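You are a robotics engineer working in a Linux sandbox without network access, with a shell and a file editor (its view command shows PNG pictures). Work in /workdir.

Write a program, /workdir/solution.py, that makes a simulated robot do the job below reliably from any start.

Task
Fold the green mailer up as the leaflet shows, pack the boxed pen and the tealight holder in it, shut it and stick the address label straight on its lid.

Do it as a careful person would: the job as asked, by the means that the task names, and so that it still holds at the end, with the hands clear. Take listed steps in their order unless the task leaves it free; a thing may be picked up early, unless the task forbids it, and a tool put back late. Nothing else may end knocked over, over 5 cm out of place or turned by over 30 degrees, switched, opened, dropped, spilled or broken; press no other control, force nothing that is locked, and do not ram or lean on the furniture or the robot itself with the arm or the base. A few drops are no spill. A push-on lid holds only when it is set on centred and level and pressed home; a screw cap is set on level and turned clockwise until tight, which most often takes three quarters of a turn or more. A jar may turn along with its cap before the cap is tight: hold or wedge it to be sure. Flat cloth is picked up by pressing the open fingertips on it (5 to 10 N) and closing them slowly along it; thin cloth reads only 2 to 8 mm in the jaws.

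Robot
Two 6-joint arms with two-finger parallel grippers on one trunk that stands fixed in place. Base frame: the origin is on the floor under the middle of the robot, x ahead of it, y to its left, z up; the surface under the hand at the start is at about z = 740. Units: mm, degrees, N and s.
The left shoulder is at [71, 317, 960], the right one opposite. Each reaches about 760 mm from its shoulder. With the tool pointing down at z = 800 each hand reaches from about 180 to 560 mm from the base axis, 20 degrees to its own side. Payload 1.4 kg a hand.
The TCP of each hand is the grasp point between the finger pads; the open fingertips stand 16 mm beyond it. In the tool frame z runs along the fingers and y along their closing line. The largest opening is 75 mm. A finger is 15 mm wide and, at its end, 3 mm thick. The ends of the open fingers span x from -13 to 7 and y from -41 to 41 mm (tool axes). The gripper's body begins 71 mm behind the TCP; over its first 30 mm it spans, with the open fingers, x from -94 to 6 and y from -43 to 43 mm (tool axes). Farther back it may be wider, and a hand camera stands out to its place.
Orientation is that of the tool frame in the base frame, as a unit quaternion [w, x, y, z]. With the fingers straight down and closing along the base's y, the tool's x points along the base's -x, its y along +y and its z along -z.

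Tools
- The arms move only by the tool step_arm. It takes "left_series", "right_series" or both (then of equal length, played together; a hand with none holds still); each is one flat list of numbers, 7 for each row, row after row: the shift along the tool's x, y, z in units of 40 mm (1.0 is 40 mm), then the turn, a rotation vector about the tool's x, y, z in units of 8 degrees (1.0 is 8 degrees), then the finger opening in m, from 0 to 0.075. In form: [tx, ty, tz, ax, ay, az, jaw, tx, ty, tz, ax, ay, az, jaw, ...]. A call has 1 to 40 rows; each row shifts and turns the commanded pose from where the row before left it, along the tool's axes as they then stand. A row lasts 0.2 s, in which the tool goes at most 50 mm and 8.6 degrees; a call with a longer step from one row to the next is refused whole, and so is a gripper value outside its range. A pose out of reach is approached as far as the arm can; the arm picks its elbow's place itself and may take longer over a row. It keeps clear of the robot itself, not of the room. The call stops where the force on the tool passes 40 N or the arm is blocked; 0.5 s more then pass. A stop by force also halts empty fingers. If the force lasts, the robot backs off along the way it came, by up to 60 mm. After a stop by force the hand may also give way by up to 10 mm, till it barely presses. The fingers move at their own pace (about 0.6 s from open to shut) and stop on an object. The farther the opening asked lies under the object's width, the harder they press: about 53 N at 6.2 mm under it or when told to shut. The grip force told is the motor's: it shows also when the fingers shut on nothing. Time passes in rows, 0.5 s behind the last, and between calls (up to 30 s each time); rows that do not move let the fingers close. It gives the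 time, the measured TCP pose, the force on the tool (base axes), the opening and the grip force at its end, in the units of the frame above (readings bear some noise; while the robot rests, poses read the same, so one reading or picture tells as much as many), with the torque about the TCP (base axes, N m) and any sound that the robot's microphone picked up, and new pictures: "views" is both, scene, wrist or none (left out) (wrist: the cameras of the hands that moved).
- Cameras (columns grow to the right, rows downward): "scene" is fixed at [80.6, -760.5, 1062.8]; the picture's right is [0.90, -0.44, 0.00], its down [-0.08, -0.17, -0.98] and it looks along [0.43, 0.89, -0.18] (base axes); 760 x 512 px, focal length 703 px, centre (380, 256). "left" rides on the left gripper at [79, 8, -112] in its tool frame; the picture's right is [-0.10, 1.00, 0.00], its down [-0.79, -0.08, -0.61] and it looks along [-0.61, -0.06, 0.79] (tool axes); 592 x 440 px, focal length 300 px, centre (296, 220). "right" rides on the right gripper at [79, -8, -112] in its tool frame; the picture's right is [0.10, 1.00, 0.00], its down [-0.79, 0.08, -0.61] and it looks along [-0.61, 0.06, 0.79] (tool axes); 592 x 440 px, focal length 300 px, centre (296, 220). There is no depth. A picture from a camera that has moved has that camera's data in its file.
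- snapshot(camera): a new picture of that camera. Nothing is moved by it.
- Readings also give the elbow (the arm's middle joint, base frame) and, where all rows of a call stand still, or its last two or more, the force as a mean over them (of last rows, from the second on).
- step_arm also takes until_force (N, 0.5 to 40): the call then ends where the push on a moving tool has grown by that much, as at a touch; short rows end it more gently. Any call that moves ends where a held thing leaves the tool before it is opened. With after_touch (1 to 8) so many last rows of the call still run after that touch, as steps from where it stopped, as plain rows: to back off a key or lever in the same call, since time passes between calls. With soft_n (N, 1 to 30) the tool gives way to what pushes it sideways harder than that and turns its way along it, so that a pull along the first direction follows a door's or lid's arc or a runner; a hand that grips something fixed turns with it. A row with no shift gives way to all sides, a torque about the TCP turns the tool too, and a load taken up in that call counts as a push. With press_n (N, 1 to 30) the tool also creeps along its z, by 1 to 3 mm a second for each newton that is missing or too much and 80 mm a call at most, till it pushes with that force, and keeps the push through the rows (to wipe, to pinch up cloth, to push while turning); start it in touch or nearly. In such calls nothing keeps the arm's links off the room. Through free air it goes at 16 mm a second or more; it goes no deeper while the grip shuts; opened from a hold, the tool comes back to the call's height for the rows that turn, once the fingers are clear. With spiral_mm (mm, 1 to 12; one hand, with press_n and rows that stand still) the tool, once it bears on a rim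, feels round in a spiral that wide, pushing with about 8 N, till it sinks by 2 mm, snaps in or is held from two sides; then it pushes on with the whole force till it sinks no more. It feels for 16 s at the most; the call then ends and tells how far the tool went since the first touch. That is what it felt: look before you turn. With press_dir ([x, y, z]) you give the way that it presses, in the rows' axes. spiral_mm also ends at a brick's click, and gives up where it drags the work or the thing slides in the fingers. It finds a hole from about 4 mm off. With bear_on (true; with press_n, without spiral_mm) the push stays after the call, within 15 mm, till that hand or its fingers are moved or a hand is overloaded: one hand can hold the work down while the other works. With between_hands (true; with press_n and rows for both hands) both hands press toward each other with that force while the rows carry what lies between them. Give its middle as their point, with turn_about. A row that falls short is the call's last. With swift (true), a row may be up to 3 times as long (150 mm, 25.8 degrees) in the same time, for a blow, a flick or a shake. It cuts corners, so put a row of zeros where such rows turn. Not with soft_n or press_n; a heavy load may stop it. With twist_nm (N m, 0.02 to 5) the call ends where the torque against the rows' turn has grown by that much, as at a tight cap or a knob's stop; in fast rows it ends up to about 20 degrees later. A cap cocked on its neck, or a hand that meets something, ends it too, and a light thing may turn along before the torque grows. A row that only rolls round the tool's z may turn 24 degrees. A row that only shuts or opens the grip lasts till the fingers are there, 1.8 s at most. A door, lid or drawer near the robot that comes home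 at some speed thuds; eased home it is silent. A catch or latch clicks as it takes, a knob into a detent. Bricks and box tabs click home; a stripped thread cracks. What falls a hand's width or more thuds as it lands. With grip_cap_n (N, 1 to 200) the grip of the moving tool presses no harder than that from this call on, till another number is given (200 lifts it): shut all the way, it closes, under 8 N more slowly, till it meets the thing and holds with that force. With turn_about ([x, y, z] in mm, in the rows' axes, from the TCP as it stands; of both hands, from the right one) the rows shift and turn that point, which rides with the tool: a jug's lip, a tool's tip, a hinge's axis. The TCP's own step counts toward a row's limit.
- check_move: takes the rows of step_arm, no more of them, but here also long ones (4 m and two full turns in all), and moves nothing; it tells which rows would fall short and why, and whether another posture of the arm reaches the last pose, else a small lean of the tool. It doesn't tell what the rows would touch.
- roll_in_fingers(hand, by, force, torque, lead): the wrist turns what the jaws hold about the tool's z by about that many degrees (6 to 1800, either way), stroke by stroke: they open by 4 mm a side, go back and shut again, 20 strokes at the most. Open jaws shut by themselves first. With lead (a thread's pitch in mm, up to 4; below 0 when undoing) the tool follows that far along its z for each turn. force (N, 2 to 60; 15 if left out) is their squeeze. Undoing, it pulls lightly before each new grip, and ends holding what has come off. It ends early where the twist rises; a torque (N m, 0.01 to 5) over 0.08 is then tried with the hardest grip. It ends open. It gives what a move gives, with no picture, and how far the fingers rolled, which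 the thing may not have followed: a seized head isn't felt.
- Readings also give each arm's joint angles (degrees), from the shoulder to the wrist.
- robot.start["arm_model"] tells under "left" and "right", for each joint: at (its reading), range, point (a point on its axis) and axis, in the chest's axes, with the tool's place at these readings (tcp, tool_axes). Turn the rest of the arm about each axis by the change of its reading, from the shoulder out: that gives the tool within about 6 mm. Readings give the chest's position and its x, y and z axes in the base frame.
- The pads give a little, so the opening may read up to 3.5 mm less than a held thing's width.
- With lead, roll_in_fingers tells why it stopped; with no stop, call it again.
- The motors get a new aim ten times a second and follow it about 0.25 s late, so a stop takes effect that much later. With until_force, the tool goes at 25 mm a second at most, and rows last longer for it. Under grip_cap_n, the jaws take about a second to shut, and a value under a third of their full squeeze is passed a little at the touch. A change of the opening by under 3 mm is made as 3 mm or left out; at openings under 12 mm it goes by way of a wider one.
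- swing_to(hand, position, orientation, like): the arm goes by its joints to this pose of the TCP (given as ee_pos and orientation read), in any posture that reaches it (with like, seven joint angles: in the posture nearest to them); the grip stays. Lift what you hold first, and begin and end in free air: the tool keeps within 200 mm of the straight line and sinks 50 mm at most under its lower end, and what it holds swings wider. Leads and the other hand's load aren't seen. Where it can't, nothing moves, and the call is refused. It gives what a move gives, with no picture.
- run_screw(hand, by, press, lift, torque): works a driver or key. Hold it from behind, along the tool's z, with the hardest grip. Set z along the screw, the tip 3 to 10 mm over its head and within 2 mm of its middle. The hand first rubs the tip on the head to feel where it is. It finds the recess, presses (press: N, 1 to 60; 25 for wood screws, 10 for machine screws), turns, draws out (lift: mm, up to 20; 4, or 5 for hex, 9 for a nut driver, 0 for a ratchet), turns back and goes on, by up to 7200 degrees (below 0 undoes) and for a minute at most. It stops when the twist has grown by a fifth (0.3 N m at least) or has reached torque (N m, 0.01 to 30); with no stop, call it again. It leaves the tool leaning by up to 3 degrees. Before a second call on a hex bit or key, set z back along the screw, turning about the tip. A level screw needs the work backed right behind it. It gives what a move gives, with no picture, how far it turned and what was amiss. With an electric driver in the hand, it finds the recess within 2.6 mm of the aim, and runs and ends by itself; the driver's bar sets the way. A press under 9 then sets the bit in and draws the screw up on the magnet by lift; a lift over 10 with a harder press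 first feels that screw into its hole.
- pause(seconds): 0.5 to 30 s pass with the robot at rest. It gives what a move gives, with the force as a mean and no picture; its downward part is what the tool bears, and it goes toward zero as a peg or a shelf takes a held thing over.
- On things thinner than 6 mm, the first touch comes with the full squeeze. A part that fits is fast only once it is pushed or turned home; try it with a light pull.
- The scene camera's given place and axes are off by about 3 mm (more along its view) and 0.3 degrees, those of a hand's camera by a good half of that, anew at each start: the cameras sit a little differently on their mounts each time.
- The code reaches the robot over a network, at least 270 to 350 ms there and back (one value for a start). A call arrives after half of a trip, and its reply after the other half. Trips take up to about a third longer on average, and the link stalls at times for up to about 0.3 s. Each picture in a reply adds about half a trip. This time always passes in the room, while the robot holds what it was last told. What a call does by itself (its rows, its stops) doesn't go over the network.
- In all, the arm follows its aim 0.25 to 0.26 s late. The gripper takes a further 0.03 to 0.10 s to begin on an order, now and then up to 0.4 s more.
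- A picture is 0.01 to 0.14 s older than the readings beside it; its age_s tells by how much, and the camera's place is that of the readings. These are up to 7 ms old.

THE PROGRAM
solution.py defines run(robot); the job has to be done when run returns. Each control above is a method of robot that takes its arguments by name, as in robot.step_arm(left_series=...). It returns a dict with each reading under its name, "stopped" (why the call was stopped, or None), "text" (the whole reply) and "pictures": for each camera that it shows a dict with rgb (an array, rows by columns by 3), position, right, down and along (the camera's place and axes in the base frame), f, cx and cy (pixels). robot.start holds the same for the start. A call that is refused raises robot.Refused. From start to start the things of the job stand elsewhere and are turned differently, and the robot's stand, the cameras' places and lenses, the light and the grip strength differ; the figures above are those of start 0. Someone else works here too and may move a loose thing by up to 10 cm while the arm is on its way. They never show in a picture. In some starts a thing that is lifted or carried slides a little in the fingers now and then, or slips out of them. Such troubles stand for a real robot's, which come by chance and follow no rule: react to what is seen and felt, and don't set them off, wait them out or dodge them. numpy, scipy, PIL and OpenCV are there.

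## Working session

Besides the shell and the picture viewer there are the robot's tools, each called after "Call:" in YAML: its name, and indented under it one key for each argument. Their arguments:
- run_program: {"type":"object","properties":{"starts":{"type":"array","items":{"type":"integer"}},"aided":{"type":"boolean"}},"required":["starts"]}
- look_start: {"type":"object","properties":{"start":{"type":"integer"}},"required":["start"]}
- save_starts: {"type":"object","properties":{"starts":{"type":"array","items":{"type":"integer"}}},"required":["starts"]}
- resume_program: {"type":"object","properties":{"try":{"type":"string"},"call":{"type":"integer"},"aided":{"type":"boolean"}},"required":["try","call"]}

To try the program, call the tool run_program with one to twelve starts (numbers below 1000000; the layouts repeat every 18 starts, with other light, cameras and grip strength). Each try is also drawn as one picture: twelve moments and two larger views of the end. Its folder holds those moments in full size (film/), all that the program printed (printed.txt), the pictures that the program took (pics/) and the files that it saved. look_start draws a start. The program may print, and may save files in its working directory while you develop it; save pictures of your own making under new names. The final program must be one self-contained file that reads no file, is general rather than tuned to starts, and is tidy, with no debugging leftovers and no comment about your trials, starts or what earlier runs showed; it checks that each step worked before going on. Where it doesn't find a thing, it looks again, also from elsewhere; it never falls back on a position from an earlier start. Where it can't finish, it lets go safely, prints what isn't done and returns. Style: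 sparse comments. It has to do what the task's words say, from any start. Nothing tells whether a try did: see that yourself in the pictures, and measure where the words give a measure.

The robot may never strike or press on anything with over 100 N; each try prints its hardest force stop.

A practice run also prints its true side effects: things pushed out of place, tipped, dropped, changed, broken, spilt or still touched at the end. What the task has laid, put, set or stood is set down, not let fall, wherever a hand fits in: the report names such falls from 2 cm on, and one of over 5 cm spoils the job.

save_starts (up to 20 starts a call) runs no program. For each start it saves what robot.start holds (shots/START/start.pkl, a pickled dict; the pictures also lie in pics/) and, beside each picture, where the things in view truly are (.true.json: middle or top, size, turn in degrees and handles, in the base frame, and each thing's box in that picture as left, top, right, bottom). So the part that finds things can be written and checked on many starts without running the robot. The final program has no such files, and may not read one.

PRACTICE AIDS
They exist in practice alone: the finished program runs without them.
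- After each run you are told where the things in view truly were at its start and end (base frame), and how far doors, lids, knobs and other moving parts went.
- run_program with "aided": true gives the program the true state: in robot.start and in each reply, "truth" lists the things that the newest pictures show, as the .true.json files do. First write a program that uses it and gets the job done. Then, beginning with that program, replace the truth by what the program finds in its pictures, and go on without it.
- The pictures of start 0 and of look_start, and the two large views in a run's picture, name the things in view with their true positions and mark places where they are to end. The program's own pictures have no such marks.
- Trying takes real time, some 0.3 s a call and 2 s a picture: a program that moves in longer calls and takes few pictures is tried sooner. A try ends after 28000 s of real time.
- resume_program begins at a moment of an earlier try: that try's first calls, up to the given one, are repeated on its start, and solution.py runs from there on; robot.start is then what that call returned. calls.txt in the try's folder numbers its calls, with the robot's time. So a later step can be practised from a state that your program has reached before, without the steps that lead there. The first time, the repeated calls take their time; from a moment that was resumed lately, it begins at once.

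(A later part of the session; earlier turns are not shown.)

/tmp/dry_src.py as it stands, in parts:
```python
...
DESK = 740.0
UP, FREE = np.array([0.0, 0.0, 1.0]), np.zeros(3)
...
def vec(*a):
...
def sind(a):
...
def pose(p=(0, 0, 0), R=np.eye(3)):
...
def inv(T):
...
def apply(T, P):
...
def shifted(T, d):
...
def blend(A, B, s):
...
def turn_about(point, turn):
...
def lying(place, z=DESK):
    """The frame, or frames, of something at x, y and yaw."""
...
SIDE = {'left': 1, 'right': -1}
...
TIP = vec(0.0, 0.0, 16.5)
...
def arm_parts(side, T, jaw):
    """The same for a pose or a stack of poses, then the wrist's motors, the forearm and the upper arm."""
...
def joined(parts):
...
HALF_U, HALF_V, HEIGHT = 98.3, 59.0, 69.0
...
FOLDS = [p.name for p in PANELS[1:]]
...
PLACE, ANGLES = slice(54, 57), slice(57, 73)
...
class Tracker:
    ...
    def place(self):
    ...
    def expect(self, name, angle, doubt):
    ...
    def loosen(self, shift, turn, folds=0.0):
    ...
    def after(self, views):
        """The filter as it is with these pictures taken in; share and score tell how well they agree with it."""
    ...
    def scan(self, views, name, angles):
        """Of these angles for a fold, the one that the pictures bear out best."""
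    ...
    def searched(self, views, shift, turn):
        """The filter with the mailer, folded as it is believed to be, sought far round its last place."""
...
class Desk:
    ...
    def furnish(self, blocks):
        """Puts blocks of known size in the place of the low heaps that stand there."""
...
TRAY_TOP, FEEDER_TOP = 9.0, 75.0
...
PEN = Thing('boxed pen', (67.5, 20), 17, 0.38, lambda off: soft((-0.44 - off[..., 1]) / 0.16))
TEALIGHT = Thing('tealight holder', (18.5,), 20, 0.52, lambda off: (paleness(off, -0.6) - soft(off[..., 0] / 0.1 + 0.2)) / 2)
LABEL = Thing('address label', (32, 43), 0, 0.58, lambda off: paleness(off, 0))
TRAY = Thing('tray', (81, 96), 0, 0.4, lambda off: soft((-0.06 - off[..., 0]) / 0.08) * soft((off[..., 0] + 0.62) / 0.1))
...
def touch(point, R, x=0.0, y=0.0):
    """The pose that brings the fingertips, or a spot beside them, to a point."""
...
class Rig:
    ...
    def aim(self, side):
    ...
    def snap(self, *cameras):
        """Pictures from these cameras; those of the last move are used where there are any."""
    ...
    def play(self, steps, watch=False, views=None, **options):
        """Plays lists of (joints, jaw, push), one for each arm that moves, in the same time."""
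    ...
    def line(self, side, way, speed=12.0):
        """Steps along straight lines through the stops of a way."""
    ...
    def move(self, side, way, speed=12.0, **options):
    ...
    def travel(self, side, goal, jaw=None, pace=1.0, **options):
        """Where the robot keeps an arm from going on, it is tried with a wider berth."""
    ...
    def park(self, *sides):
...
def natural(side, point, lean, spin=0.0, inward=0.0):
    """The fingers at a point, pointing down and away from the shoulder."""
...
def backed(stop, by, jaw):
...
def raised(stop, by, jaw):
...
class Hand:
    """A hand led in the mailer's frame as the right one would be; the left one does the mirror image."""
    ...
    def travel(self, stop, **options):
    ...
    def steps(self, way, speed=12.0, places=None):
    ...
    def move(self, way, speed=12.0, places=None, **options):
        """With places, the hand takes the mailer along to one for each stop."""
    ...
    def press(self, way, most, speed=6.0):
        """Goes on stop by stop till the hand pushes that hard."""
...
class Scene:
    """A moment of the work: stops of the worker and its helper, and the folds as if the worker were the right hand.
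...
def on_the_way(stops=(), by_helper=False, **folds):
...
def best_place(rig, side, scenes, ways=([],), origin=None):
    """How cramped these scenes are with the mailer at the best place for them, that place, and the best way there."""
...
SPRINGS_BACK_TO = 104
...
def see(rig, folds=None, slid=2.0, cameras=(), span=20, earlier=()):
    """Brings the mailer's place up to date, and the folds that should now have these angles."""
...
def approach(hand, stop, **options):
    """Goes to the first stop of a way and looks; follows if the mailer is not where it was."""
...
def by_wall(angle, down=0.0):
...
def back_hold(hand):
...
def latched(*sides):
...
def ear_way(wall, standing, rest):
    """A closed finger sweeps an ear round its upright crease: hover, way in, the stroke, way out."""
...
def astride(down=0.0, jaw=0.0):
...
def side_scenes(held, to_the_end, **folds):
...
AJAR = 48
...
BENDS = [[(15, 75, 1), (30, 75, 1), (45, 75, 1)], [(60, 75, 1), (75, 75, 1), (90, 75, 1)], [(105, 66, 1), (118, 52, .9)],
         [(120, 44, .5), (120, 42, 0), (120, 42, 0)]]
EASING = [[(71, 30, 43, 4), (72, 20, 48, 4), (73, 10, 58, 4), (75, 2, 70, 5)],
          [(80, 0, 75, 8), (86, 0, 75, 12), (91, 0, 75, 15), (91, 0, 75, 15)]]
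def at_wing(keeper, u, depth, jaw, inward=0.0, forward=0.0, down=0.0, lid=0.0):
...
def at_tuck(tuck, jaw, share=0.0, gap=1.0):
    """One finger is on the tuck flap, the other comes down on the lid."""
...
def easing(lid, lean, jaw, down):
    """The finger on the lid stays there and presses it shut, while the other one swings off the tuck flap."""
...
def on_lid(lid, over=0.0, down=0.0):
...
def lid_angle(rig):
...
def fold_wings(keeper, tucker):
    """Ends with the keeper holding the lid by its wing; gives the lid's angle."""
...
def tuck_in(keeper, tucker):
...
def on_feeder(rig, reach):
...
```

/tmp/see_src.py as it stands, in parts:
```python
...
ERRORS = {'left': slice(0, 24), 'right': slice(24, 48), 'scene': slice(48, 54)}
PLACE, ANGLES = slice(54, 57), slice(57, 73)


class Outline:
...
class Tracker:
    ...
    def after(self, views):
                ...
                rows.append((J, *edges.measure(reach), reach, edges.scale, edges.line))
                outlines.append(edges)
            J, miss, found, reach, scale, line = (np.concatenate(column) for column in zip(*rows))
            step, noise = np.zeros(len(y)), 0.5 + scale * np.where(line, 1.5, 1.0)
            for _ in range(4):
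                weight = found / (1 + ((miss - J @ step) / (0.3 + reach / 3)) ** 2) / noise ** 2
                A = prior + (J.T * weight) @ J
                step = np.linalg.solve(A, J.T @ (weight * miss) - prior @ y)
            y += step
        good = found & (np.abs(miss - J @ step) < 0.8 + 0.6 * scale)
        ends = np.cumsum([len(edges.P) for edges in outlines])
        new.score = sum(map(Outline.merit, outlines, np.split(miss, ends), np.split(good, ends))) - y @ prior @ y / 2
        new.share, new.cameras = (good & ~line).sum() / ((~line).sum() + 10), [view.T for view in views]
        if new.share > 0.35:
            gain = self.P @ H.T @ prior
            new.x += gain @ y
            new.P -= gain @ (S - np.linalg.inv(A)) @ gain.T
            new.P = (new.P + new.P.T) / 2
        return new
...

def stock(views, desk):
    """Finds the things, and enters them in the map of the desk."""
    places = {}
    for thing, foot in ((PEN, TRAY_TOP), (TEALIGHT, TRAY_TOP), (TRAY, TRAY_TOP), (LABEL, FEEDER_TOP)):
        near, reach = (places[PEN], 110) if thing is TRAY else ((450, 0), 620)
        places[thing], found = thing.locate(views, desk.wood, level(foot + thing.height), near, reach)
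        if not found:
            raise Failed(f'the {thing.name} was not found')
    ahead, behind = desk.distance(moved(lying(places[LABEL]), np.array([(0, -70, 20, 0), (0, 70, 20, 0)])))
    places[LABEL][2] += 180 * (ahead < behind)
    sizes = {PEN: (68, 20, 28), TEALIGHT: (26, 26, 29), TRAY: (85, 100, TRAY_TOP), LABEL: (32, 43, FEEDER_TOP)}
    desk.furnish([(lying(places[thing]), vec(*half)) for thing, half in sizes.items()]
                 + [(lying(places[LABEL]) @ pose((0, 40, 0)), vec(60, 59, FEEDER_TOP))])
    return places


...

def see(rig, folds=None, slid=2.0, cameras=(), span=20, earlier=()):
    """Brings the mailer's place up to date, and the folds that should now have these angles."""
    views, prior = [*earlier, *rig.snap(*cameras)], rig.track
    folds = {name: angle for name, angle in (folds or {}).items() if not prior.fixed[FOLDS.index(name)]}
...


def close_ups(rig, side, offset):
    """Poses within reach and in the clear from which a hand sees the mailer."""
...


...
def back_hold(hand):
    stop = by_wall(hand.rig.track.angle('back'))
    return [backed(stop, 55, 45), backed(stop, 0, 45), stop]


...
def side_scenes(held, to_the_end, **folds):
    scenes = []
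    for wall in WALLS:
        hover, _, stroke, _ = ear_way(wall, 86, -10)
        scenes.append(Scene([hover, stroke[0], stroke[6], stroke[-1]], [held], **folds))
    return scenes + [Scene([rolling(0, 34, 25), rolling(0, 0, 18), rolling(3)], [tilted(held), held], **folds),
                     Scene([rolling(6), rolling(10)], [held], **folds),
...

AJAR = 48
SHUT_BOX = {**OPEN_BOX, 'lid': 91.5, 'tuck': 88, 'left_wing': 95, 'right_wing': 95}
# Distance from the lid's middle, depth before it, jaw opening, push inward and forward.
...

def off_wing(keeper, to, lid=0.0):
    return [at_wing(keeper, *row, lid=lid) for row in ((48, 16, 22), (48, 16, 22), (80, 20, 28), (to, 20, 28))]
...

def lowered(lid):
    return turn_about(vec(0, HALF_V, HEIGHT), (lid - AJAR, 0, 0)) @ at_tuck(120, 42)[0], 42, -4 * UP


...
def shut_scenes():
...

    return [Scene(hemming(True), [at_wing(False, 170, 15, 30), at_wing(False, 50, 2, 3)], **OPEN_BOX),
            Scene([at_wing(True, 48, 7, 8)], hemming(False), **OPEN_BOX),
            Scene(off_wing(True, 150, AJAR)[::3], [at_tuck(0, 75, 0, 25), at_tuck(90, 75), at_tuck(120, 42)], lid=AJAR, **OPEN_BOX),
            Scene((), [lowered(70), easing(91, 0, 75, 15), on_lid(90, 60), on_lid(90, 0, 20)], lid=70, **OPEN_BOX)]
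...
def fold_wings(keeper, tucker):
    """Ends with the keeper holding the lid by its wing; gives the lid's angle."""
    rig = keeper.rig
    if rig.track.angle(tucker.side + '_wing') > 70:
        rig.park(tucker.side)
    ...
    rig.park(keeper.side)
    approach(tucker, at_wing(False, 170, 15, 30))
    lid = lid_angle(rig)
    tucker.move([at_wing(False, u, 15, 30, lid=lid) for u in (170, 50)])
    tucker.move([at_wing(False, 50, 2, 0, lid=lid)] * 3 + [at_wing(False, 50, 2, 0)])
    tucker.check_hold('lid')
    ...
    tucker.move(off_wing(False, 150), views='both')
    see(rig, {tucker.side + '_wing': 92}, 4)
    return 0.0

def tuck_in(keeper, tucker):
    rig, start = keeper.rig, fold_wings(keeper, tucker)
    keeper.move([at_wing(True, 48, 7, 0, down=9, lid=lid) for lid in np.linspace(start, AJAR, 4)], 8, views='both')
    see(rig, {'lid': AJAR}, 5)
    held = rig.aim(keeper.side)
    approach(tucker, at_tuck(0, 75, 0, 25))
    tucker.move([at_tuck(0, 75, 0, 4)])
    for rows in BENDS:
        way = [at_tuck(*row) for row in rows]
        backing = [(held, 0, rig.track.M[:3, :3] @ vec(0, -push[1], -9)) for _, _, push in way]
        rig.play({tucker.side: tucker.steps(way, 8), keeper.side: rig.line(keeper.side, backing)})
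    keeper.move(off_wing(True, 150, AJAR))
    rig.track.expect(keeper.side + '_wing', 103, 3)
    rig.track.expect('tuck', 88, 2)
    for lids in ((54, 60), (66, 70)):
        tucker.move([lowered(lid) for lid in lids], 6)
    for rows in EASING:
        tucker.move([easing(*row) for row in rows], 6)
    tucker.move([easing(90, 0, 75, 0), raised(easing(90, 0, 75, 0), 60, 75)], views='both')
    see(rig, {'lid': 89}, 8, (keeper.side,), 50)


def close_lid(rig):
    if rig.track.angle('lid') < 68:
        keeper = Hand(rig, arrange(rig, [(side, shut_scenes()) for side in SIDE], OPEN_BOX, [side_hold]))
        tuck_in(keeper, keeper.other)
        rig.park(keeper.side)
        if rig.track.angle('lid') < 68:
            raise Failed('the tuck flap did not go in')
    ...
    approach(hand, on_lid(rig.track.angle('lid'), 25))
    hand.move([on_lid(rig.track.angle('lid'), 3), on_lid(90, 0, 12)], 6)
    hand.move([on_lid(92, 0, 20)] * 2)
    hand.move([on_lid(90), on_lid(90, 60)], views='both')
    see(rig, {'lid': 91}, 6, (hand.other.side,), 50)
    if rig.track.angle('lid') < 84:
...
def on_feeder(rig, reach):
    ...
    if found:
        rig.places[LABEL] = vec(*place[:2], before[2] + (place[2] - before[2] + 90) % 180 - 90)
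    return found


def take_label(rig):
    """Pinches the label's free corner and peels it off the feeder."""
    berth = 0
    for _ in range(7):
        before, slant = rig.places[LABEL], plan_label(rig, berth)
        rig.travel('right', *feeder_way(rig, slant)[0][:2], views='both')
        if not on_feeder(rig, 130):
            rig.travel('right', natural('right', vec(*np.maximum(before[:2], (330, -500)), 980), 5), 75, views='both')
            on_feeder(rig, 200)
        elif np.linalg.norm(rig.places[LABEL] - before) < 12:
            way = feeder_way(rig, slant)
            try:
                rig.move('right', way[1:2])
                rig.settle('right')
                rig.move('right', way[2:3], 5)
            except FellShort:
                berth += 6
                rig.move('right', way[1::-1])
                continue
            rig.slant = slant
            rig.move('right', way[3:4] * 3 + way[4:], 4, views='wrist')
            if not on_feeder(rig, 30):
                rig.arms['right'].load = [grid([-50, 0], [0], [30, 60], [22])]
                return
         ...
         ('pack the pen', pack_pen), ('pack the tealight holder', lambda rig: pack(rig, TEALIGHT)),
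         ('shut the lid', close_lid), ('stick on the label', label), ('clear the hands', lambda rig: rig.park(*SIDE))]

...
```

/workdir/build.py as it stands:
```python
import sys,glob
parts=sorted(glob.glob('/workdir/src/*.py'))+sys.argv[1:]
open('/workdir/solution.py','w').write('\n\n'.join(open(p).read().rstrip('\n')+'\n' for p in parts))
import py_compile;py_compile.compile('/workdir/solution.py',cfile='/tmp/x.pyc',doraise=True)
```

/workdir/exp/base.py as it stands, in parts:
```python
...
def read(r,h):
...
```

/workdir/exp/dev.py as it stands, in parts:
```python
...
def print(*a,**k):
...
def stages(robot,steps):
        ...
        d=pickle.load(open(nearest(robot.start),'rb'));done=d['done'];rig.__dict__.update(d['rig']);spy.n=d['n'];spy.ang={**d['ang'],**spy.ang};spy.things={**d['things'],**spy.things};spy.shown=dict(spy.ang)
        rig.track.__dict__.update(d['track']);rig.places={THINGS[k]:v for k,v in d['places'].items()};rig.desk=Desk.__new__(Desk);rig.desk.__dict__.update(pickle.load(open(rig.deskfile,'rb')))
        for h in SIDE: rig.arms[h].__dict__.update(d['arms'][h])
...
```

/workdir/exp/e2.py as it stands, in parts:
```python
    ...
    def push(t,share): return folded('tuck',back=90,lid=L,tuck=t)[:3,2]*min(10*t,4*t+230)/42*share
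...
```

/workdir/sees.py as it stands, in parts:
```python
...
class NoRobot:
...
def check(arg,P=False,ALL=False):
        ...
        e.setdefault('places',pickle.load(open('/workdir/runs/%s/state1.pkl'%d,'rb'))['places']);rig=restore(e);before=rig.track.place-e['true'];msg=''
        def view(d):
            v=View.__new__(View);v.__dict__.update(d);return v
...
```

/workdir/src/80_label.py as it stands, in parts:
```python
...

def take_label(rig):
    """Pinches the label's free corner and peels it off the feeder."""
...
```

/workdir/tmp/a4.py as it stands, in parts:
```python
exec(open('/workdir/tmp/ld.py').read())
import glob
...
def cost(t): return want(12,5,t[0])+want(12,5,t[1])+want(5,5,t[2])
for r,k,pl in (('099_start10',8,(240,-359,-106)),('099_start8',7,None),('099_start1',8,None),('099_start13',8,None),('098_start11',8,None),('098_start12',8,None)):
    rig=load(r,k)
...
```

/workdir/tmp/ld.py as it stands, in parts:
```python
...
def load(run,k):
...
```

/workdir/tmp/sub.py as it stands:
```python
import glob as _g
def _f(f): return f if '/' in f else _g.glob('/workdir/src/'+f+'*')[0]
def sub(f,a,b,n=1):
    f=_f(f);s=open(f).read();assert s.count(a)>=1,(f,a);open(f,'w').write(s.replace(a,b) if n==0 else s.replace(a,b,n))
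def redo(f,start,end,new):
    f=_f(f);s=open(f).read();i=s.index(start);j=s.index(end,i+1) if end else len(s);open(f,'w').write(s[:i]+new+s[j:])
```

```bash
cd /workdir && python3 - <<'E'
exec(open('tmp/sub.py').read())
redo('50_','def see(','def close_ups','''def see(rig, folds=None, slid=2.0, cameras=(), span=20, earlier=(), or_else=None):
    """Brings the mailer's place up to date, and the folds that should now have these angles."""
    def refolded(angles):
        guess = copy.deepcopy(prior)
        for name, angle in angles.items():
            guess.expect(name, angle, 5)
        other = guess.after(views)
        return (guess, other) if other.score > best.score + 5 else (prior, best)

    views, prior = [*earlier, *rig.snap(*cameras)], rig.track
    folds = {name: angle for name, angle in (folds or {}).items() if not prior.fixed[FOLDS.index(name)]}
    before = {name: prior.angle(name) for name in folds}
    prior.loosen(slid, slid / 2, min(slid / 2, 1))
    for name, angle in folds.items():
        prior.expect(name, angle, 8)
    best = prior.after(views)
    if or_else:
        prior, best = refolded(or_else)
    if best.share < 0.7:
        elsewhere = prior.searched(views, 120, 35)
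        other = elsewhere.after(views)
        if other.score > best.score + 10 and other.share > 0.5:
            prior, best = elsewhere, other
    for name, angle in folds.items():
        most = min(max(angle, before[name]) + span, LID_DOWN if name == 'lid' else max(angle + 8, SPRINGS_BACK_TO))
        least = max(min(angle, before[name]) - span, -90 if name.endswith(('ear', 'wing', 'lid', 'tuck')) else 0)
        angle = best.scan(views, name, np.linspace(least, most, 2 + int(abs(most - least) / 6)))
        if abs(angle - best.angle(name)) > 7:
            prior, best = refolded({name: angle})
    rig.track = best
    return best.share > 0.35


''')
sub('30_',"PLACE, ANGLES = slice(54, 57), slice(57, 73)\n","PLACE, ANGLES = slice(54, 57), slice(57, 73)\nLID_DOWN = 92\n")
sub('30_',"            y += step\n","            y += step\n            y[3 + FOLDS.index('lid')] = min(y[3 + FOLDS.index('lid')], LID_DOWN - self.angle('lid'))\n")
# lid
sub('75_',"AJAR = 48\n","AJAR, TUCKED = 48, 62\nSPRUNG = {'lid': 55, 'tuck': 49}\n")
sub('75_','''def off_wing(''','''def round_wing(u, angle=0.0, lid=0.0):
    """The fingers are wide enough apart to pass a wing that is bent."""
    edge = 60 * sind(np.clip(angle, -45, 45))
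    return at_wing(False, u, max(edge, 0) + 15, abs(edge) + 30, lid=lid)


def off_wing(''')
sub('75_','''def lowered(lid):
    return turn_about(vec(0, HALF_V, HEIGHT), (lid - AJAR, 0, 0)) @ at_tuck(120, 42)[0], 42, -4 * UP
''','''def from_ajar(lid):
    return turn_about(vec(0, HALF_V, HEIGHT), (lid - AJAR, 0, 0))


def lowered(lid):
    return from_ajar(lid) @ at_tuck(120, 42)[0], 39, -4 * UP
''')
sub('75_',"[at_wing(False, 170, 15, 30), at_wing(False, 50, 2, 3)]","[round_wing(170), at_wing(False, 50, 2, 3)]")
sub('75_',"Scene(off_wing(True, 150, AJAR)[::3],","Scene(off_wing(True, 150, TUCKED)[::3],")
sub('75_','''    approach(tucker, at_wing(False, 170, 15, 30))
    lid = lid_angle(rig)
    tucker.move([at_wing(False, u, 15, 30, lid=lid) for u in (170, 50)])
''','''    approach(tucker, round_wing(170))
    see(rig, {wing: rig.track.angle(wing)}, span=35)
    lid = lid_angle(rig)
    tucker.move([round_wing(u, rig.track.angle(wing), lid) for u in (170, 50)])
''')
sub('75_','''    rig = keeper.rig
    if rig.track.angle(tucker.side + '_wing') > 70:''','''    rig, wing = keeper.rig, tucker.side + '_wing'
    if rig.track.angle(wing) > 70:''')
sub('75_',"see(rig, {tucker.side + '_wing': 92}, 4)","see(rig, {wing: 92}, 4)")
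redo('75_','def tuck_in','def close_lid','''def tuck_in(keeper, tucker):
    """The keeper lets go only when the tuck flap is behind the front wall."""
    def together(way, lids):
        M = rig.track.M
        backing = [(M @ from_ajar(lid) @ inv(M) @ held, 0, M[:3, :3] @ vec(0, -push[1], -9)) for lid, (_, _, push) in zip(lids, way)]
        rig.play({tucker.side: tucker.steps(way, 8), keeper.side: rig.line(keeper.side, backing)})

    rig, start = keeper.rig, fold_wings(keeper, tucker)
    keeper.move([at_wing(True, 48, 7, 0, down=9, lid=lid) for lid in np.linspace(start, AJAR, 4)], 8, views='both')
    see(rig, {'lid': AJAR}, 5)
    held = rig.aim(keeper.side)
    approach(tucker, at_tuck(0, 75, 0, 25))
    tucker.move([at_tuck(0, 75, 0, 4)])
    for rows in BENDS:
        together([at_tuck(*row) for row in rows], [AJAR] * 3)
    lids = np.linspace(AJAR, TUCKED, 6)
    together([lowered(lid) for lid in lids], lids)
    keeper.move(off_wing(True, 150, TUCKED))
    rig.track.expect(keeper.side + '_wing', 103, 3)
    rig.track.expect('tuck', 88, 2)
    tucker.move([lowered(66), lowered(70)], 6)
    for rows in EASING:
        tucker.move([easing(*row) for row in rows], 6)
    tucker.move([easing(90, 0, 75, 0), raised(easing(90, 0, 75, 0), 60, 75)], views='both')
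    see(rig, {'lid': 89}, 8, (keeper.side,), 50, or_else=SPRUNG)


''')
sub('75_','''    hand.move([on_lid(rig.track.angle('lid'), 3), on_lid(90, 0, 12)], 6)
    hand.move([on_lid(92, 0, 20)] * 2)
''','''    hand.press([on_lid(rig.track.angle('lid'), 3), on_lid(90, 0, 12), on_lid(92, 0, 20)], 30)
''')
sub('75_',"see(rig, {'lid': 91}, 6, (hand.other.side,), 50)","see(rig, {'lid': 91}, 6, (hand.other.side,), 50, or_else=SPRUNG)")
# back hold
sub('60_','''    stop = by_wall(hand.rig.track.angle('back'))
''','''    """Square to a wall that leans far back, the outer finger would meet the desk."""
    angle = hand.rig.track.angle('back')
    stop = touch(apply(by_wall(angle)[0], TIP), by_wall(max(angle, 72))[0][:3, :3]), 0, FREE
''')
# ear scenes
sub('65_','''        hover, _, stroke, _ = ear_way(wall, 86, -10)
        scenes.append(Scene([hover, stroke[0], stroke[6], stroke[-1]], [held], **folds))
''','''        hover, way_in, stroke, _ = ear_way(wall, 86, -14)
        scenes.append(Scene([hover, (blend(hover[0], way_in[0], 0.5), 0, FREE), way_in, stroke[6], stroke[-1]], [held], **folds))
''')
# things
redo('36_','    sizes = {PEN',None,'''    enter(desk, places)
    return places
''')
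sub('36_','''def stock(views, desk):
    """Finds the things, and enters them in the map of the desk."""''','''def enter(desk, places):
    sizes = {PEN: (68, 20, 28), TEALIGHT: (26, 26, 29), TRAY: (85, 100, TRAY_TOP), LABEL: (32, 43, FEEDER_TOP)}
    desk.furnish([(lying(places[thing]), vec(*half)) for thing, half in sizes.items()]
                 + [(lying(places[LABEL]) @ pose((0, 40, 0)), vec(60, 59, FEEDER_TOP))])


def stock(views, desk):
    """Finds the things, and enters them in the map of the desk."""''')
# label
sub('80_','''        rig.places[LABEL] = vec(*place[:2], before[2] + (place[2] - before[2] + 90) % 180 - 90)
    return found
''','''        rig.places[LABEL] = vec(*place[:2], before[2] + (place[2] - before[2] + 90) % 180 - 90)
        enter(rig.desk, rig.places)
    return found


def find_label(rig):
    rig.travel('right', natural('right', vec(*np.maximum(rig.places[LABEL][:2], (330, -500)), 980), 5), 75, views='both')
    return on_feeder(rig, 200)


def ease_feeder(rig):
    """Draws the feeder a little off the robot's stand, if the label's free end leaves the fingers no room there."""
    def corner():
        return apply(lying(rig.places[LABEL]), (32, -43, 0))[0]

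    if corner() > 215 or not find_label(rig):
        return
    goal = min(corner() + 36, 232)
    with contextlib.suppress(Failed):
        for _ in range(2):
            if goal - corner() > 12:
                T = natural('right', apply(lying(rig.places[LABEL], DESK + FEEDER_TOP), (8, 70, 0)), 0, 0)
                rig.travel('right', shifted(T, UP * 30), 0)
                rig.move('right', [(shifted(T, (s * (goal - corner()), 0, z)), 0, (ahead, 0, -down)) for s, z, ahead, down in
                                   ((0, 4, 0, 0), (0, 0, 0, 14), (0.1, 0, 5, 14), (1, 0, 5, 14), (1, 0, 0, 10), (1, 3, 0, 0), (1, 30, 0, 0))], 5)
                find_label(rig)
''')
sub('80_','''            rig.travel('right', natural('right', vec(*np.maximum(before[:2], (330, -500)), 980), 5), 75, views='both')
            on_feeder(rig, 200)
''','''            find_label(rig)
''')
sub('90_',"('shut the lid', close_lid), ('stick on the label', label), ('clear the hands', lambda rig: rig.park(*SIDE))]","('shut the lid', close_lid), ('make room for taking the label', ease_feeder), ('stick on the label', label),\n         ('clear the hands', lambda rig: rig.park(*SIDE))]")
E
cat > tmp/a5.py <<'E'
exec(open('/workdir/tmp/ld.py').read())
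import time
rig=load('099_start8',4)
folds=latched('left');way = on_the_way([astride(10), raised(astride(), 45, 30)], True, **folds)
sc=side_scenes(astride(12), False, **folds) + way
c,p,_=best_place(rig,'right',sc);print(rig.track.place,c,p)
for s in sc: print([round(float(np.ravel(t(s,rig,'right',lying(rig.track.place+s.share*(p[None]-rig.track.place))))[0]),1) for t in (Scene.reach,Scene.footing,Scene.things,Scene.arms)])
t=time.process_time();enter(rig.desk,rig.places) if hasattr(rig.desk,'solid') else print('no solid');print(time.process_time()-t)
for a in (55,62,68,72,80):
    rig.track.x[ANGLES][FOLDS.index('back')]=a
    print(a,[round(joined(arm_parts('right',rig.track.M@s[0],s[1])[:2])[:,2].min()-740,1) for s in back_hold(Hand(rig,'right'))])
E
python3 tmp/a5.py; python3 sees.py 99_5:238,245 99_10:216,222 99_8:262
```

```text
[ 421.2  -38.4 -100.7] 10.350037886105738 [413.   67.  -82.5]
[2.0, 0.0, 1.1, 1.1]
[0.1, 0.0, 0.2, 1.8]
[0.0, 0.0, 0.2, 0.0]
[0.0, 0.0, 0.2, 0.0]
[0.0, 0.0, 0.0, 0.0]
[0.0, 0.0, 0.0, 0.0]
[0.0, 0.0, 0.0, 0.0]
[0.0, 0.0, 0.0, 0.0]
[0.0, 0.0, 0.1, 0.0]
[0.0, 0.0, 0.0, 0.0]
[0.0, 0.0, 0.0, 0.0]
[0.0, 0.0, 0.0, 0.0]
no solid
4.569999999759489e-06
55 [np.float64(35.4), np.float64(1.1), np.float64(8.1)]
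62 [np.float64(38.0), np.float64(3.7), np.float64(10.7)]
68 [np.float64(39.9), np.float64(5.5), np.float64(12.5)]
72 [np.float64(40.8), np.float64(6.5), np.float64(13.5)]
80 [np.float64(48.9), np.float64(13.4), np.float64(17.3)]
99_5 238 tuck_in [-17.  -6.  -0.] -> [-4. -1.  0.] lid=91/55 tuck=85/48 srl 0.69 
99_5 245 close_lid [-4. -2.  0.] -> [-4. -2.  0.] lid=91/56 tuck=85/48 srl 0.59 
99_10 216 tuck_in [-9. -3. -0.] -> [ 3.  1. -1.] lid=92/55 tuck=88/49 srl 0.61 
99_10 222 close_lid [ 3.  0. -0.] -> [ 4.  0. -0.] lid=92/56 tuck=88/49 srl 0.54 
bad 4 of 4, 1.16s each
```

```bash
cd /workdir && python3 - <<'E'
exec(open('tmp/sub.py').read())
sub('60_',"[backed(stop, 55, 45), backed(stop, 0, 45), stop]","[backed(stop, 55, 40), backed(stop, 0, 40), stop]")
sub('60_',"max(angle, 72)","max(angle, 74)")
sub('/workdir/exp/dev.py',"rig.desk.__dict__.update(pickle.load(open(rig.deskfile,'rb')))","rig.desk.__dict__.update(pickle.load(open(rig.deskfile,'rb')));rig.desk.solid=rig.desk.field<-5")
sub('/workdir/tmp/ld.py',"rig.desk.__dict__.update(pickle.load(open(rig.deskfile,'rb')))","rig.desk.__dict__.update(pickle.load(open(rig.deskfile,'rb')));rig.desk.solid=rig.desk.field<-5")
sub('/workdir/sees.py',"        def view(d):","        if e['where'].split(':')[0] in('tuck_in','close_lid') and e['a'][0].get('lid',0)>85: e['k']['or_else']=SPRUNG\n        def view(d):")
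E
python3 tmp/a5.py | tail -6; python3 sees.py -a 99_5:238,245 99_10:216,222 99_8:249 99_0:230,236 99_1:226,232 99_13:310,316 99_15:234,240
```

```text
0.5142194880000002
55 [np.float64(37.8), np.float64(3.1), np.float64(8.6)]
62 [np.float64(40.4), np.float64(5.7), np.float64(11.2)]
68 [np.float64(42.2), np.float64(7.5), np.float64(13.0)]
72 [np.float64(43.2), np.float64(8.5), np.float64(14.0)]
80 [np.float64(49.3), np.float64(13.8), np.float64(17.3)]
99_5 238 tuck_in [-17.  -6.  -0.] -> [-5. -1.  0.] srl 0.89 
99_5 245 close_lid [-4. -2.  0.] -> [-5. -0.  0.] srl 0.77 
99_10 216 tuck_in [-9. -3. -0.] -> [ 2.  1. -1.] srl 0.85 
99_10 222 close_lid [ 3.  0. -0.] -> [ 4.  0. -0.] srl 0.90 
99_8 249 tuck_in [-7. -2.  0.] -> [ 3.  0. -0.] srl 0.73 
99_0 230 tuck_in [-4. -0.  1.] -> [ 3.  3. -0.] srl 0.86 
99_0 236 close_lid [ 2.  3. -0.] -> [ 3.  2. -0.] srl 0.89 
99_1 226 tuck_in [-15.  -2.  -0.] -> [-5. -0. -1.] srl 0.79 
99_1 232 close_lid [-5. -0. -1.] -> [-5. -1. -1.] srl 0.82 
99_13 310 tuck_in [-0.  0. -0.] -> [ 3. -2. -0.] srl 0.86 
99_13 316 close_lid [ 3. -3. -1.] -> [ 4. -4. -0.] srl 0.89 
99_15 234 tuck_in [-4. -4.  0.] -> [ 5. -3. -1.] srl 0.88 
99_15 240 close_lid [ 5. -3. -1.] -> [ 6. -5. -1.] srl 0.88 
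bad 3 of 13, 0.64s each
```

```bash
cd /workdir && python3 build.py exp/dev.py && python3 -m pyflakes solution.py 2>/dev/null | head
```

```text
(no output)
```

Call:
resume_program:
  try: "099_start10"
  call: 186
  aided: true

```text
start 10: the program ran to its end; ended at 822 s after 87 calls; force stops 0; side effects: none; picture: runs/100_start10/film.png
truly, at the start (base frame, mm): green mailer middle [293.0, -54.0, 741.0], turned -74.0 degrees; boxed pen middle [465.0, 404.0, 758.0], turned -6.0 degrees; green mailer inside top [296.0, -53.0, 743.0], turned -74.0 degrees; tealight holder middle [472.0, 312.0, 759.0], turned -8.0 degrees; address label middle [244.0, -358.0, 815.0], turned -105.0 degrees; green mailer right outer wall middle [329.0, -182.0, 741.0], turned to -0.0 degrees (shut 90.0, open 0.0); green mailer right wall top middle [340.0, -218.0, 741.0], turned to 0.0 degrees (shut 90.0, open 0.0); green mailer right front ear middle [237.0, -196.0, 741.0], turned to -0.0 degrees (shut 90.0, open 0.0); green mailer right back ear middle [415.0, -145.0, 741.0], turned to 0.0 degrees (shut 90.0, open 0.0); green mailer left back ear middle [348.0, 88.0, 741.0], turned to 0.0 degrees (shut 90.0, open 0.0); green mailer left inner wall middle [235.0, 146.0, 741.0], turned to 0.0 degrees (shut 90.0, open 0.0); green mailer right inner wall middle [350.0, -254.0, 741.0], turned to 0.0 degrees (shut 90.0, open 0.0); green mailer front wall middle [203.0, -80.0, 741.0], turned to 0.0 degrees (shut 90.0, open 0.0); green mailer back wall middle [383.0, -28.0, 741.0], turned to -0.0 degrees (shut 90.0, open 0.0); green mailer left wall top middle [245.0, 110.0, 741.0], turned to 0.0 degrees (shut 90.0, open 0.0); green mailer left lid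 wing middle [440.0, 105.0, 741.0], turned to 0.0 degrees (shut 90.0, open 0.0)
truly, at the end (base frame, mm): green mailer middle [417.0, 32.0, 741.0], turned -82.0 degrees; address label middle [419.0, 11.0, 810.0], turned -82.0 degrees; label feeder middle [283.0, -368.0, 777.0], turned -105.0 degrees; order board middle [458.0, 354.0, 744.0], turned -8.0 degrees; green mailer left wall top middle [404.0, 126.0, 811.0], turned to 80.0 degrees (shut 90.0, open 0.0); green mailer left outer wall middle [404.0, 129.0, 776.0], turned to 89.7 degrees (shut 90.0, open 0.0); green mailer left inner wall middle [405.0, 122.0, 778.0], turned to 99.3 degrees (shut 90.0, open 0.0); green mailer left lid wing middle [407.0, 112.0, 783.0], turned to 103.1 degrees (shut 90.0, open 0.0); green mailer right wall top middle [429.0, -63.0, 811.0], turned to 81.6 degrees (shut 90.0, open 0.0); green mailer right front ear middle [396.0, -67.0, 775.0], turned to 89.5 degrees (shut 90.0, open 0.0); green mailer right outer wall middle [430.0, -66.0, 776.0], turned to 89.7 degrees (shut 90.0, open 0.0); green mailer right inner wall middle [429.0, -59.0, 778.0], turned to 97.8 degrees (shut 90.0, open 0.0); green mailer lid middle [417.0, 32.0, 808.0], turned to 91.2 degrees (shut 90.0, open 0.0); green mailer front wall middle [358.0, 24.0, 776.0], turned to 89.2 degrees (shut 90.0, open 0.0); green mailer tuck flap middle [361.0, 24.0, 775.0], turned to 88.4 degrees (shut 90.0, open 0.0); green mailer back wall middle [475.0, 39.0, 776.0], turned to 91.1 degrees (shut 90.0, open 0.0)
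truly, parts that move: green mailer right outer wall turns from 90 (shut) to 0 (open) degrees: -0 at the start, -0.1 to 90.4 on the way, 89.7 at the end; green mailer right wall top turns from 90 (shut) to 0 (open) degrees: 0 at the start, 0 to 99.5 on the way, 81.6 at the end; green mailer right front ear turns from 90 (shut) to 0 (open) degrees: -0 at the start, -27.7 to 172 on the way, 89.5 at the end; green mailer right back ear turns from 90 (shut) to 0 (open) degrees: 0 at the start, -1.6 to 171.3 on the way, 89.5 at the end; green mailer left back ear turns from 90 (shut) to 0 (open) degrees: 0 at the start, -37 to 172 on the way, 89.5 at the end; green mailer left inner wall turns from 90 (shut) to 0 (open) degrees: 0 at the start, 0 to 110.7 on the way, 99.3 at the end; green mailer right inner wall turns from 90 (shut) to 0 (open) degrees: 0 at the start, 0 to 104.6 on the way, 97.8 at the end; green mailer front wall turns from 90 (shut) to 0 (open) degrees: 0 at the start, 0 to 149 on the way, 89.2 at the end
calls 229 236 272 273
```

```bash
cd /workdir && grep -v "hem:\|fold_wings" runs/100_start10/trace.txt | cut -c1-150 | sed -n 1,75p
```

```text
resume 577.1_[3 off 0.2
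   plan plan:1481 left 5.0 406,34,-90 way 1
   plan plan:1481 right 5.5 407,-26,-90 way 1
187 park:1123 L e 0,1,0 F 1,2,-1 g68 dM -6,-1,1 
188 approach:1371 R e 1,-2,-2 F 0,0,1 g35 dM -6,-1,1 
   see approach:1372 0.2s err [ 5.   1.1 -0.5]
189 take_hold:1456 R e 0,-1,-1 F 0,1,2 g35 dM -5,-1,0 
190 take_hold:1457 R e 0,-1,-2 F 2,0,0 g9 dM -5,-2,0 
   see take_hold:1458 0.1s err [ 4.6  2.2 -0.3]
191 carry:1470 R e 0,-2,-2 F -1,-3,1 g9 dM 13,-28,-4 
   see carry:1472 0.1s err [ 5.1  1.  -0.2]
192 arrange:1493 R e 1,0,-3 F -1,-1,0 g35 dM -4,-1,0 
193 arrange:1494 R e 2,1,-2 F -5,3,-2 g35 dM -4,-1,0 
   see arrange:1495 0.2s err [ 4.3  0.5 -0.3]
194 approach:1371 R e 0,0,-2 F -1,-2,0 g30 dM -4,-1,0 
   see approach:1372 0.2s err [ 3.7  1.7 -0.1]
209 tuck_in:2156 L e 2,-2,-2 F -1,1,6 g7 dM 1,-5,3 back=91 lid=47
   see tuck_in:2157 0.4s err [ 1.9  2.7 -0.3] R>0,-11,0
210 approach:1371 R e 0,-1,-1 F -1,2,1 g75 dM -2,-2,0 
   see approach:1372 0.1s err [ 1.9  1.  -0.5]
211 tuck_in:2160 R e 0,0,-1 F -2,3,2 g75 dM -2,-1,0 
212 together:2153 R e 1,-5,-12 F 0,0,8 g75 L e 1,-6,-9 F 0,0,1 g8 dM -2,-1,0 lid=53 tuck=31
213 together:2153 R e 7,1,-15 F -4,2,5 g75 L e 5,-12,-10 F -2,5,4 g8 dM -2,-2,0 tuck=94
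214 together:2153 R e 12,5,-4 F -1,-4,0 g52 L e 6,-13,-10 F -1,7,6 g7 dM -1,-3,2 tuck=124
215 together:2153 R e 5,-4,0 F 0,1,3 g41 L e 3,-5,-6 F 1,-3,4 g7 dM 0,-3,2 lid=51 tuck=114
216 together:2153 R e 3,-1,-2 F 0,0,5 g39 L e 1,-2,-7 F 1,1,4 g7 dM 1,0,2 lid=64 tuck=119
217 tuck_in:2165 L e 0,3,0 F 1,0,-2 g29 dM 6,2,2 Lw=103 tuck=112
218 tuck_in:2168 R e 1,-2,-3 F 1,-2,9 g38 dM 6,2,2 lid=74 tuck=111
219 tuck_in:2170 R e 3,4,-6 F 2,-4,2 g70 dM 3,1,1 lid=78 tuck=99
220 tuck_in:2170 R e 4,0,-5 F 0,0,17 g75 dM 1,0,0 lid=91 tuck=88
221 tuck_in:2171 R e 1,1,0 F 1,-3,-3 g75 dM 1,0,0 
   see tuck_in:2172 0.6s err [ 2.4  1.  -0.6]
223 park:1123 L e 0,1,2 F 0,0,-3 g29 dM -2,-1,1 
224 approach:1371 R e 1,-1,-1 F 1,0,0 g0 dM -2,-1,1 
   see approach:1372 0.1s err [ 2.8  1.  -0.4]
225 press:1177 R e 1,0,0 F 1,1,1 g0 dM -3,-1,0 
226 press:1177 R e 3,-3,-7 F 0,-1,12 g0 dM -3,-1,0 
227 press:1177 R e 3,-5,-6 F 2,-2,23 g0 dM -3,-1,0 
228 close_lid:2185 R e 2,0,-1 F 0,-1,-2 g0 dM -3,-1,0 
   see close_lid:2186 0.6s err [ 4.   0.6 -0.3]
== shut the lid done: call 229 t 697
230 find_label:2268 R e 1,2,1 F 0,1,0 g75 dM -4,-1,0  lab(367,-219,75 y-22 t0)
231 ease_feeder:2284 R e 1,0,-2 F -1,1,1 g0 dM -4,-1,0 
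232 ease_feeder:2285 R e 2,0,-1 F 0,1,-1 g0 dM -4,-1,0 
233 find_label:2268 R e 1,0,-1 F 1,1,0 g75 dM -4,-1,0  lab(367,-219,75 y-22 t0)
234 ease_feeder:2284 R e 1,0,-1 F 0,0,2 g0 dM -4,-1,0 
235 ease_feeder:2285 R e 2,-1,-1 F -1,-3,-1 g0 dM -4,-1,0 
236 find_label:2268 R e 0,0,-1 F -1,0,-1 g75 dM -4,-1,0  lab(367,-219,75 y-22 t0)
== make room for taking the label done: call 236 t 725
237 take_label:2295 R e 0,-1,0 F 2,1,0 g36 dM -4,-1,0  lab(367,-219,75 y-22 t0)
238 take_label:2301 R e 0,-1,0 F 0,1,2 g36 dM -4,-1,0  lab(367,-219,75 y-22 t0)
239 settle:1064 R e -2,-1,-1 F 0,-1,0 g36 dM -4,-1,0 
240 settle:1064 R e 0,0,-1 F -1,-2,0 g36 dM -4,-1,0 
241 take_label:2303 R e 1,1,1 F 2,0,0 g36 dM -4,-1,0  lab(367,-219,77 y-22 t0)
242 take_label:2309 R e -1,2,1 F 1,-1,-1 g0 dM -4,-1,0  lab(376,-223,152 y-11 t65)
243 stick_label:2344 R e 1,1,-1 F 1,-2,0 g0 dM -4,-1,0  lab(21,1,130 y4 t39)
244 approach:1371 L e 1,0,-1 F -3,-5,-2 g0 dM -4,-1,0 
   see approach:1372 0.5s err [3.7 0.5 0.2] Lw=95/103
245 stick_label:2347 R e 1,-1,-1 F 0,1,2 g0 dM -4,0,0  lab(21,-2,119 y5 t40)
246 settle:1064 R e 0,0,-1 F 0,1,0 g0 dM -4,0,0 
247 settle:1064 R e 1,-1,-1 F 0,-3,0 g0 dM -4,0,0 
248 settle:1064 R e 0,0,0 F 1,-2,1 g0 dM -4,0,0 
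   grasp [ 22.1 -35.7  82.5] [ 12.5 -32.   81.5] [82.5 62.   9. ]
250 stick_label:2347 R e -1,1,1 F 1,1,-2 g0 dM -4,0,0  lab(13,4,122 y4 t38)
251 settle:1064 R e 0,1,0 F 1,-1,1 g0 dM -4,0,0 
252 settle:1064 R e 1,1,0 F -2,5,0 g0 dM -4,0,0 
253 settle:1064 R e -1,-1,0 F 1,4,-2 g0 dM -4,0,0 
   grasp [ 12.5 -32.   81.5] [ 13.1 -31.4  82. ] [82.5 62.   9. ]
255 stick_label:2350 R e -1,0,1 F 0,-2,1 g0 dM -4,0,0  lab(11,3,116 y5 t39)
256 settle:1064 R e 0,0,1 F 0,-1,1 g0 dM -4,0,0 
257 settle:1064 R e -1,0,1 F 0,0,1 g0 dM -4,0,0 
258 settle:1064 R e 0,0,-1 F 0,2,0 g0 dM -4,0,0 
259 stick_label:2353 R e 1,-2,-2 F -1,1,1 g0 dM -4,0,0  lab(19,0,77 y1 t5)
260 stick_label:2355 L e 2,1,0 F 0,2,1 g0 dM -4,0,0  lab(19,0,77 y1 t5)
261 stick_label:2356 L e 0,1,0 F 2,3,8 g0 dM -4,0,0  lab(19,0,77 y1 t5)
```

```bash
cd /workdir && python3 - <<'E'
import pickle,glob,json
for d in sorted(glob.glob('runs/09[3-9]_start*'))+glob.glob('runs/100_*'):
    S=sorted(glob.glob(d+'/state*.pkl'),key=lambda f:int(f.split('state')[-1][:-4]));v=[]
    for f in S:
        try: t=pickle.load(open(f,'rb'))['things'].get('label feeder')
        except Exception as e: t=None
        if t and (t['centre'],t['yaw']) not in v: v.append((t['centre'],t['yaw']))
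    if len(v)>1: print(d,v)
print(t)
E
grep -h "MOVED" runs/09[3-9]*/trace.txt | cut -c1-60 | head -30
```

```text
runs/093_start1 [([310.0, -382.0, 777.0], -118.0), ([310.0, -383.0, 777.0], -118.0)]
runs/095_start10 [([283.0, -368.0, 777.0], -105.0), ([283.0, -368.0, 777.0], -106.0)]
runs/095_start26 [([264.0, -371.0, 777.0], -96.0), ([263.0, -371.0, 777.0], -96.0)]
runs/095_start4 [([341.0, -352.0, 777.0], -84.0), ([340.0, -352.0, 777.0], -84.0)]
runs/098_start1 [([310.0, -382.0, 777.0], -118.0), ([310.0, -387.0, 777.0], -120.0)]
runs/098_start10 [([283.0, -368.0, 777.0], -105.0), ([286.0, -382.0, 777.0], -112.0)]
runs/098_start14 [([410.0, -428.0, 777.0], -67.0), ([409.0, -428.0, 777.0], -67.0)]
runs/098_start3 [([397.0, -448.0, 777.0], -111.0), ([396.0, -448.0, 777.0], -112.0)]
runs/098_start4 [([341.0, -352.0, 777.0], -84.0), ([340.0, -352.0, 777.0], -84.0)]
runs/098_start6 [([461.0, -452.0, 777.0], -68.0), ([460.0, -452.0, 777.0], -68.0)]
runs/098_start9 [([474.0, -324.0, 777.0], -69.0), ([473.0, -324.0, 777.0], -68.0)]
runs/099_start1 [([310.0, -382.0, 777.0], -118.0), ([310.0, -384.0, 777.0], -118.0)]
runs/099_start13 [([304.0, -510.0, 777.0], -70.0), ([305.0, -511.0, 777.0], -71.0), ([305.0, -511.0, 777.0], -72.0)]
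{'name': 'label feeder', 'centre': [283.0, -368.0, 777.0], 'size': [120.0, 118.0, 75.0], 'yaw': -105.0, 'tilt': 0, 'foot_top_z': [740.0, 815.0]}
  MOVED 96 boxed pen -46,22,0
  MOVED 96 tealight holder -23,39,0
  MOVED 99 order board -32,29,0
  MOVED 47 label feeder 0,-5,0
  MOVED 96 address label 1,-18,8
  MOVED 96 label feeder 1,-18,9
  MOVED 97 address label 4,9,-8
  MOVED 97 label feeder 2,4,-9
  MOVED 80 boxed pen 29,-5,0
  MOVED 80 tealight holder 42,-28,0
  MOVED 81 boxed pen 3,5,0
  MOVED 81 tealight holder 4,4,0
  MOVED 81 order board 37,-14,0
  MOVED 63 tealight holder 4,2,0
  MOVED 63 order board 4,1,0
  MOVED 96 boxed pen -2,4,0
  MOVED 96 tealight holder 0,8,0
  MOVED 96 order board -1,6,0
```

```bash
cd /workdir && python3 - <<'E'
exec(open('tmp/sub.py').read())
redo('80_','def ease_feeder','def take_label','')
sub('90_',"('shut the lid', close_lid), ('make room for taking the label', ease_feeder), ('stick on the label', label),\n         ('clear the hands', lambda rig: rig.park(*SIDE))]","('shut the lid', close_lid), ('stick on the label', label), ('clear the hands', lambda rig: rig.park(*SIDE))]")
E
python3 build.py exp/dev.py
```

```text
(no output)
```

Call:
resume_program:
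  try: "099_start8"
  call: 112
  aided: true

```text
start 8: the program ran to its end; ended at 803 s after 149 calls; force stops 0; side effects: none; picture: runs/101_start8/film.png
truly, at the start (base frame, mm): green mailer middle [336.0, 7.0, 741.0], turned -57.0 degrees; boxed pen middle [238.0, 454.0, 758.0], turned 40.0 degrees; green mailer inside top [340.0, 9.0, 743.0], turned -57.0 degrees; tealight holder middle [310.0, 395.0, 759.0], turned 38.0 degrees; address label middle [224.0, -367.0, 815.0], turned -96.0 degrees; green mailer front wall middle [259.0, -45.0, 741.0], turned to 0.0 degrees (shut 90.0, open 0.0); green mailer left front ear middle [193.0, 57.0, 741.0], turned to -0.0 degrees (shut 90.0, open 0.0); order board middle [269.0, 414.0, 744.0], turned 38.0 degrees; green mailer left outer wall middle [263.0, 118.0, 741.0], turned to -0.0 degrees (shut 90.0, open 0.0); green mailer left lid wing middle [430.0, 203.0, 741.0], turned to 0.0 degrees (shut 90.0, open 0.0); green mailer right front ear middle [326.0, -145.0, 741.0], turned to -0.0 degrees (shut 90.0, open 0.0); green mailer back wall middle [415.0, 58.0, 741.0], turned to -0.0 degrees (shut 90.0, open 0.0); green mailer left back ear middle [347.0, 159.0, 741.0], turned to 0.0 degrees (shut 90.0, open 0.0); green mailer right outer wall middle [410.0, -104.0, 741.0], turned to -0.0 degrees (shut 90.0, open 0.0); green mailer left wall top middle [243.0, 149.0, 741.0], turned to 0.0 degrees (shut 90.0, open 0.0); green mailer left inner wall middle [222.0, 181.0, 741.0], turned to 0.0 degrees (shut 90.0, open 0.0)
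truly, at the end (base frame, mm): green mailer middle [412.0, 40.0, 741.0], turned -81.0 degrees; address label middle [417.0, 21.0, 810.0], turned -78.0 degrees; label feeder middle [263.0, -371.0, 777.0], turned -96.0 degrees; order board middle [269.0, 414.0, 744.0], turned 38.0 degrees; green mailer left wall top middle [397.0, 134.0, 811.0], turned to 81.1 degrees (shut 90.0, open 0.0); green mailer left outer wall middle [396.0, 137.0, 776.0], turned to 89.7 degrees (shut 90.0, open 0.0); green mailer left inner wall middle [398.0, 130.0, 778.0], turned to 98.3 degrees (shut 90.0, open 0.0); green mailer left lid wing middle [400.0, 120.0, 783.0], turned to 103.1 degrees (shut 90.0, open 0.0); green mailer right wall top middle [428.0, -54.0, 811.0], turned to 79.9 degrees (shut 90.0, open 0.0); green mailer lid middle [413.0, 40.0, 808.0], turned to 91.2 degrees (shut 90.0, open 0.0); green mailer right outer wall middle [428.0, -57.0, 776.0], turned to 89.7 degrees (shut 90.0, open 0.0); green mailer front wall middle [354.0, 31.0, 776.0], turned to 89.3 degrees (shut 90.0, open 0.0); green mailer tuck flap middle [357.0, 31.0, 775.0], turned to 88.4 degrees (shut 90.0, open 0.0); green mailer right inner wall middle [427.0, -50.0, 778.0], turned to 99.4 degrees (shut 90.0, open 0.0); green mailer back wall middle [470.0, 50.0, 776.0], turned to 91.1 degrees (shut 90.0, open 0.0)
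truly, parts that move: green mailer front wall turns from 90 (shut) to 0 (open) degrees: 0 at the start, 0 to 151.6 on the way, 89.3 at the end; green mailer left front ear turns from 90 (shut) to 0 (open) degrees: -0 at the start, -35.6 to 172 on the way, 89.5 at the end; green mailer left outer wall turns from 90 (shut) to 0 (open) degrees: -0 at the start, -3.2 to 90.4 on the way, 89.7 at the end; green mailer left lid wing turns from 90 (shut) to 0 (open) degrees: 0 at the start, -27.3 to 172 on the way, 103.1 at the end; green mailer right front ear turns from 90 (shut) to 0 (open) degrees: -0 at the start, -36.2 to 172 on the way, 89.5 at the end; green mailer back wall turns from 90 (shut) to 0 (open) degrees: -0 at the start, -0 to 142.8 on the way, 91.1 at the end; green mailer left back ear turns from 90 (shut) to 0 (open) degrees: 0 at the start, -35.9 to 171.5 on the way, 89.5 at the end; green mailer right outer wall turns from 90 (shut) to 0 (open) degrees: -0 at the start, -0 to 90.4 on the way, 89.7 at the end
calls 143 167 182 219 260 261
```

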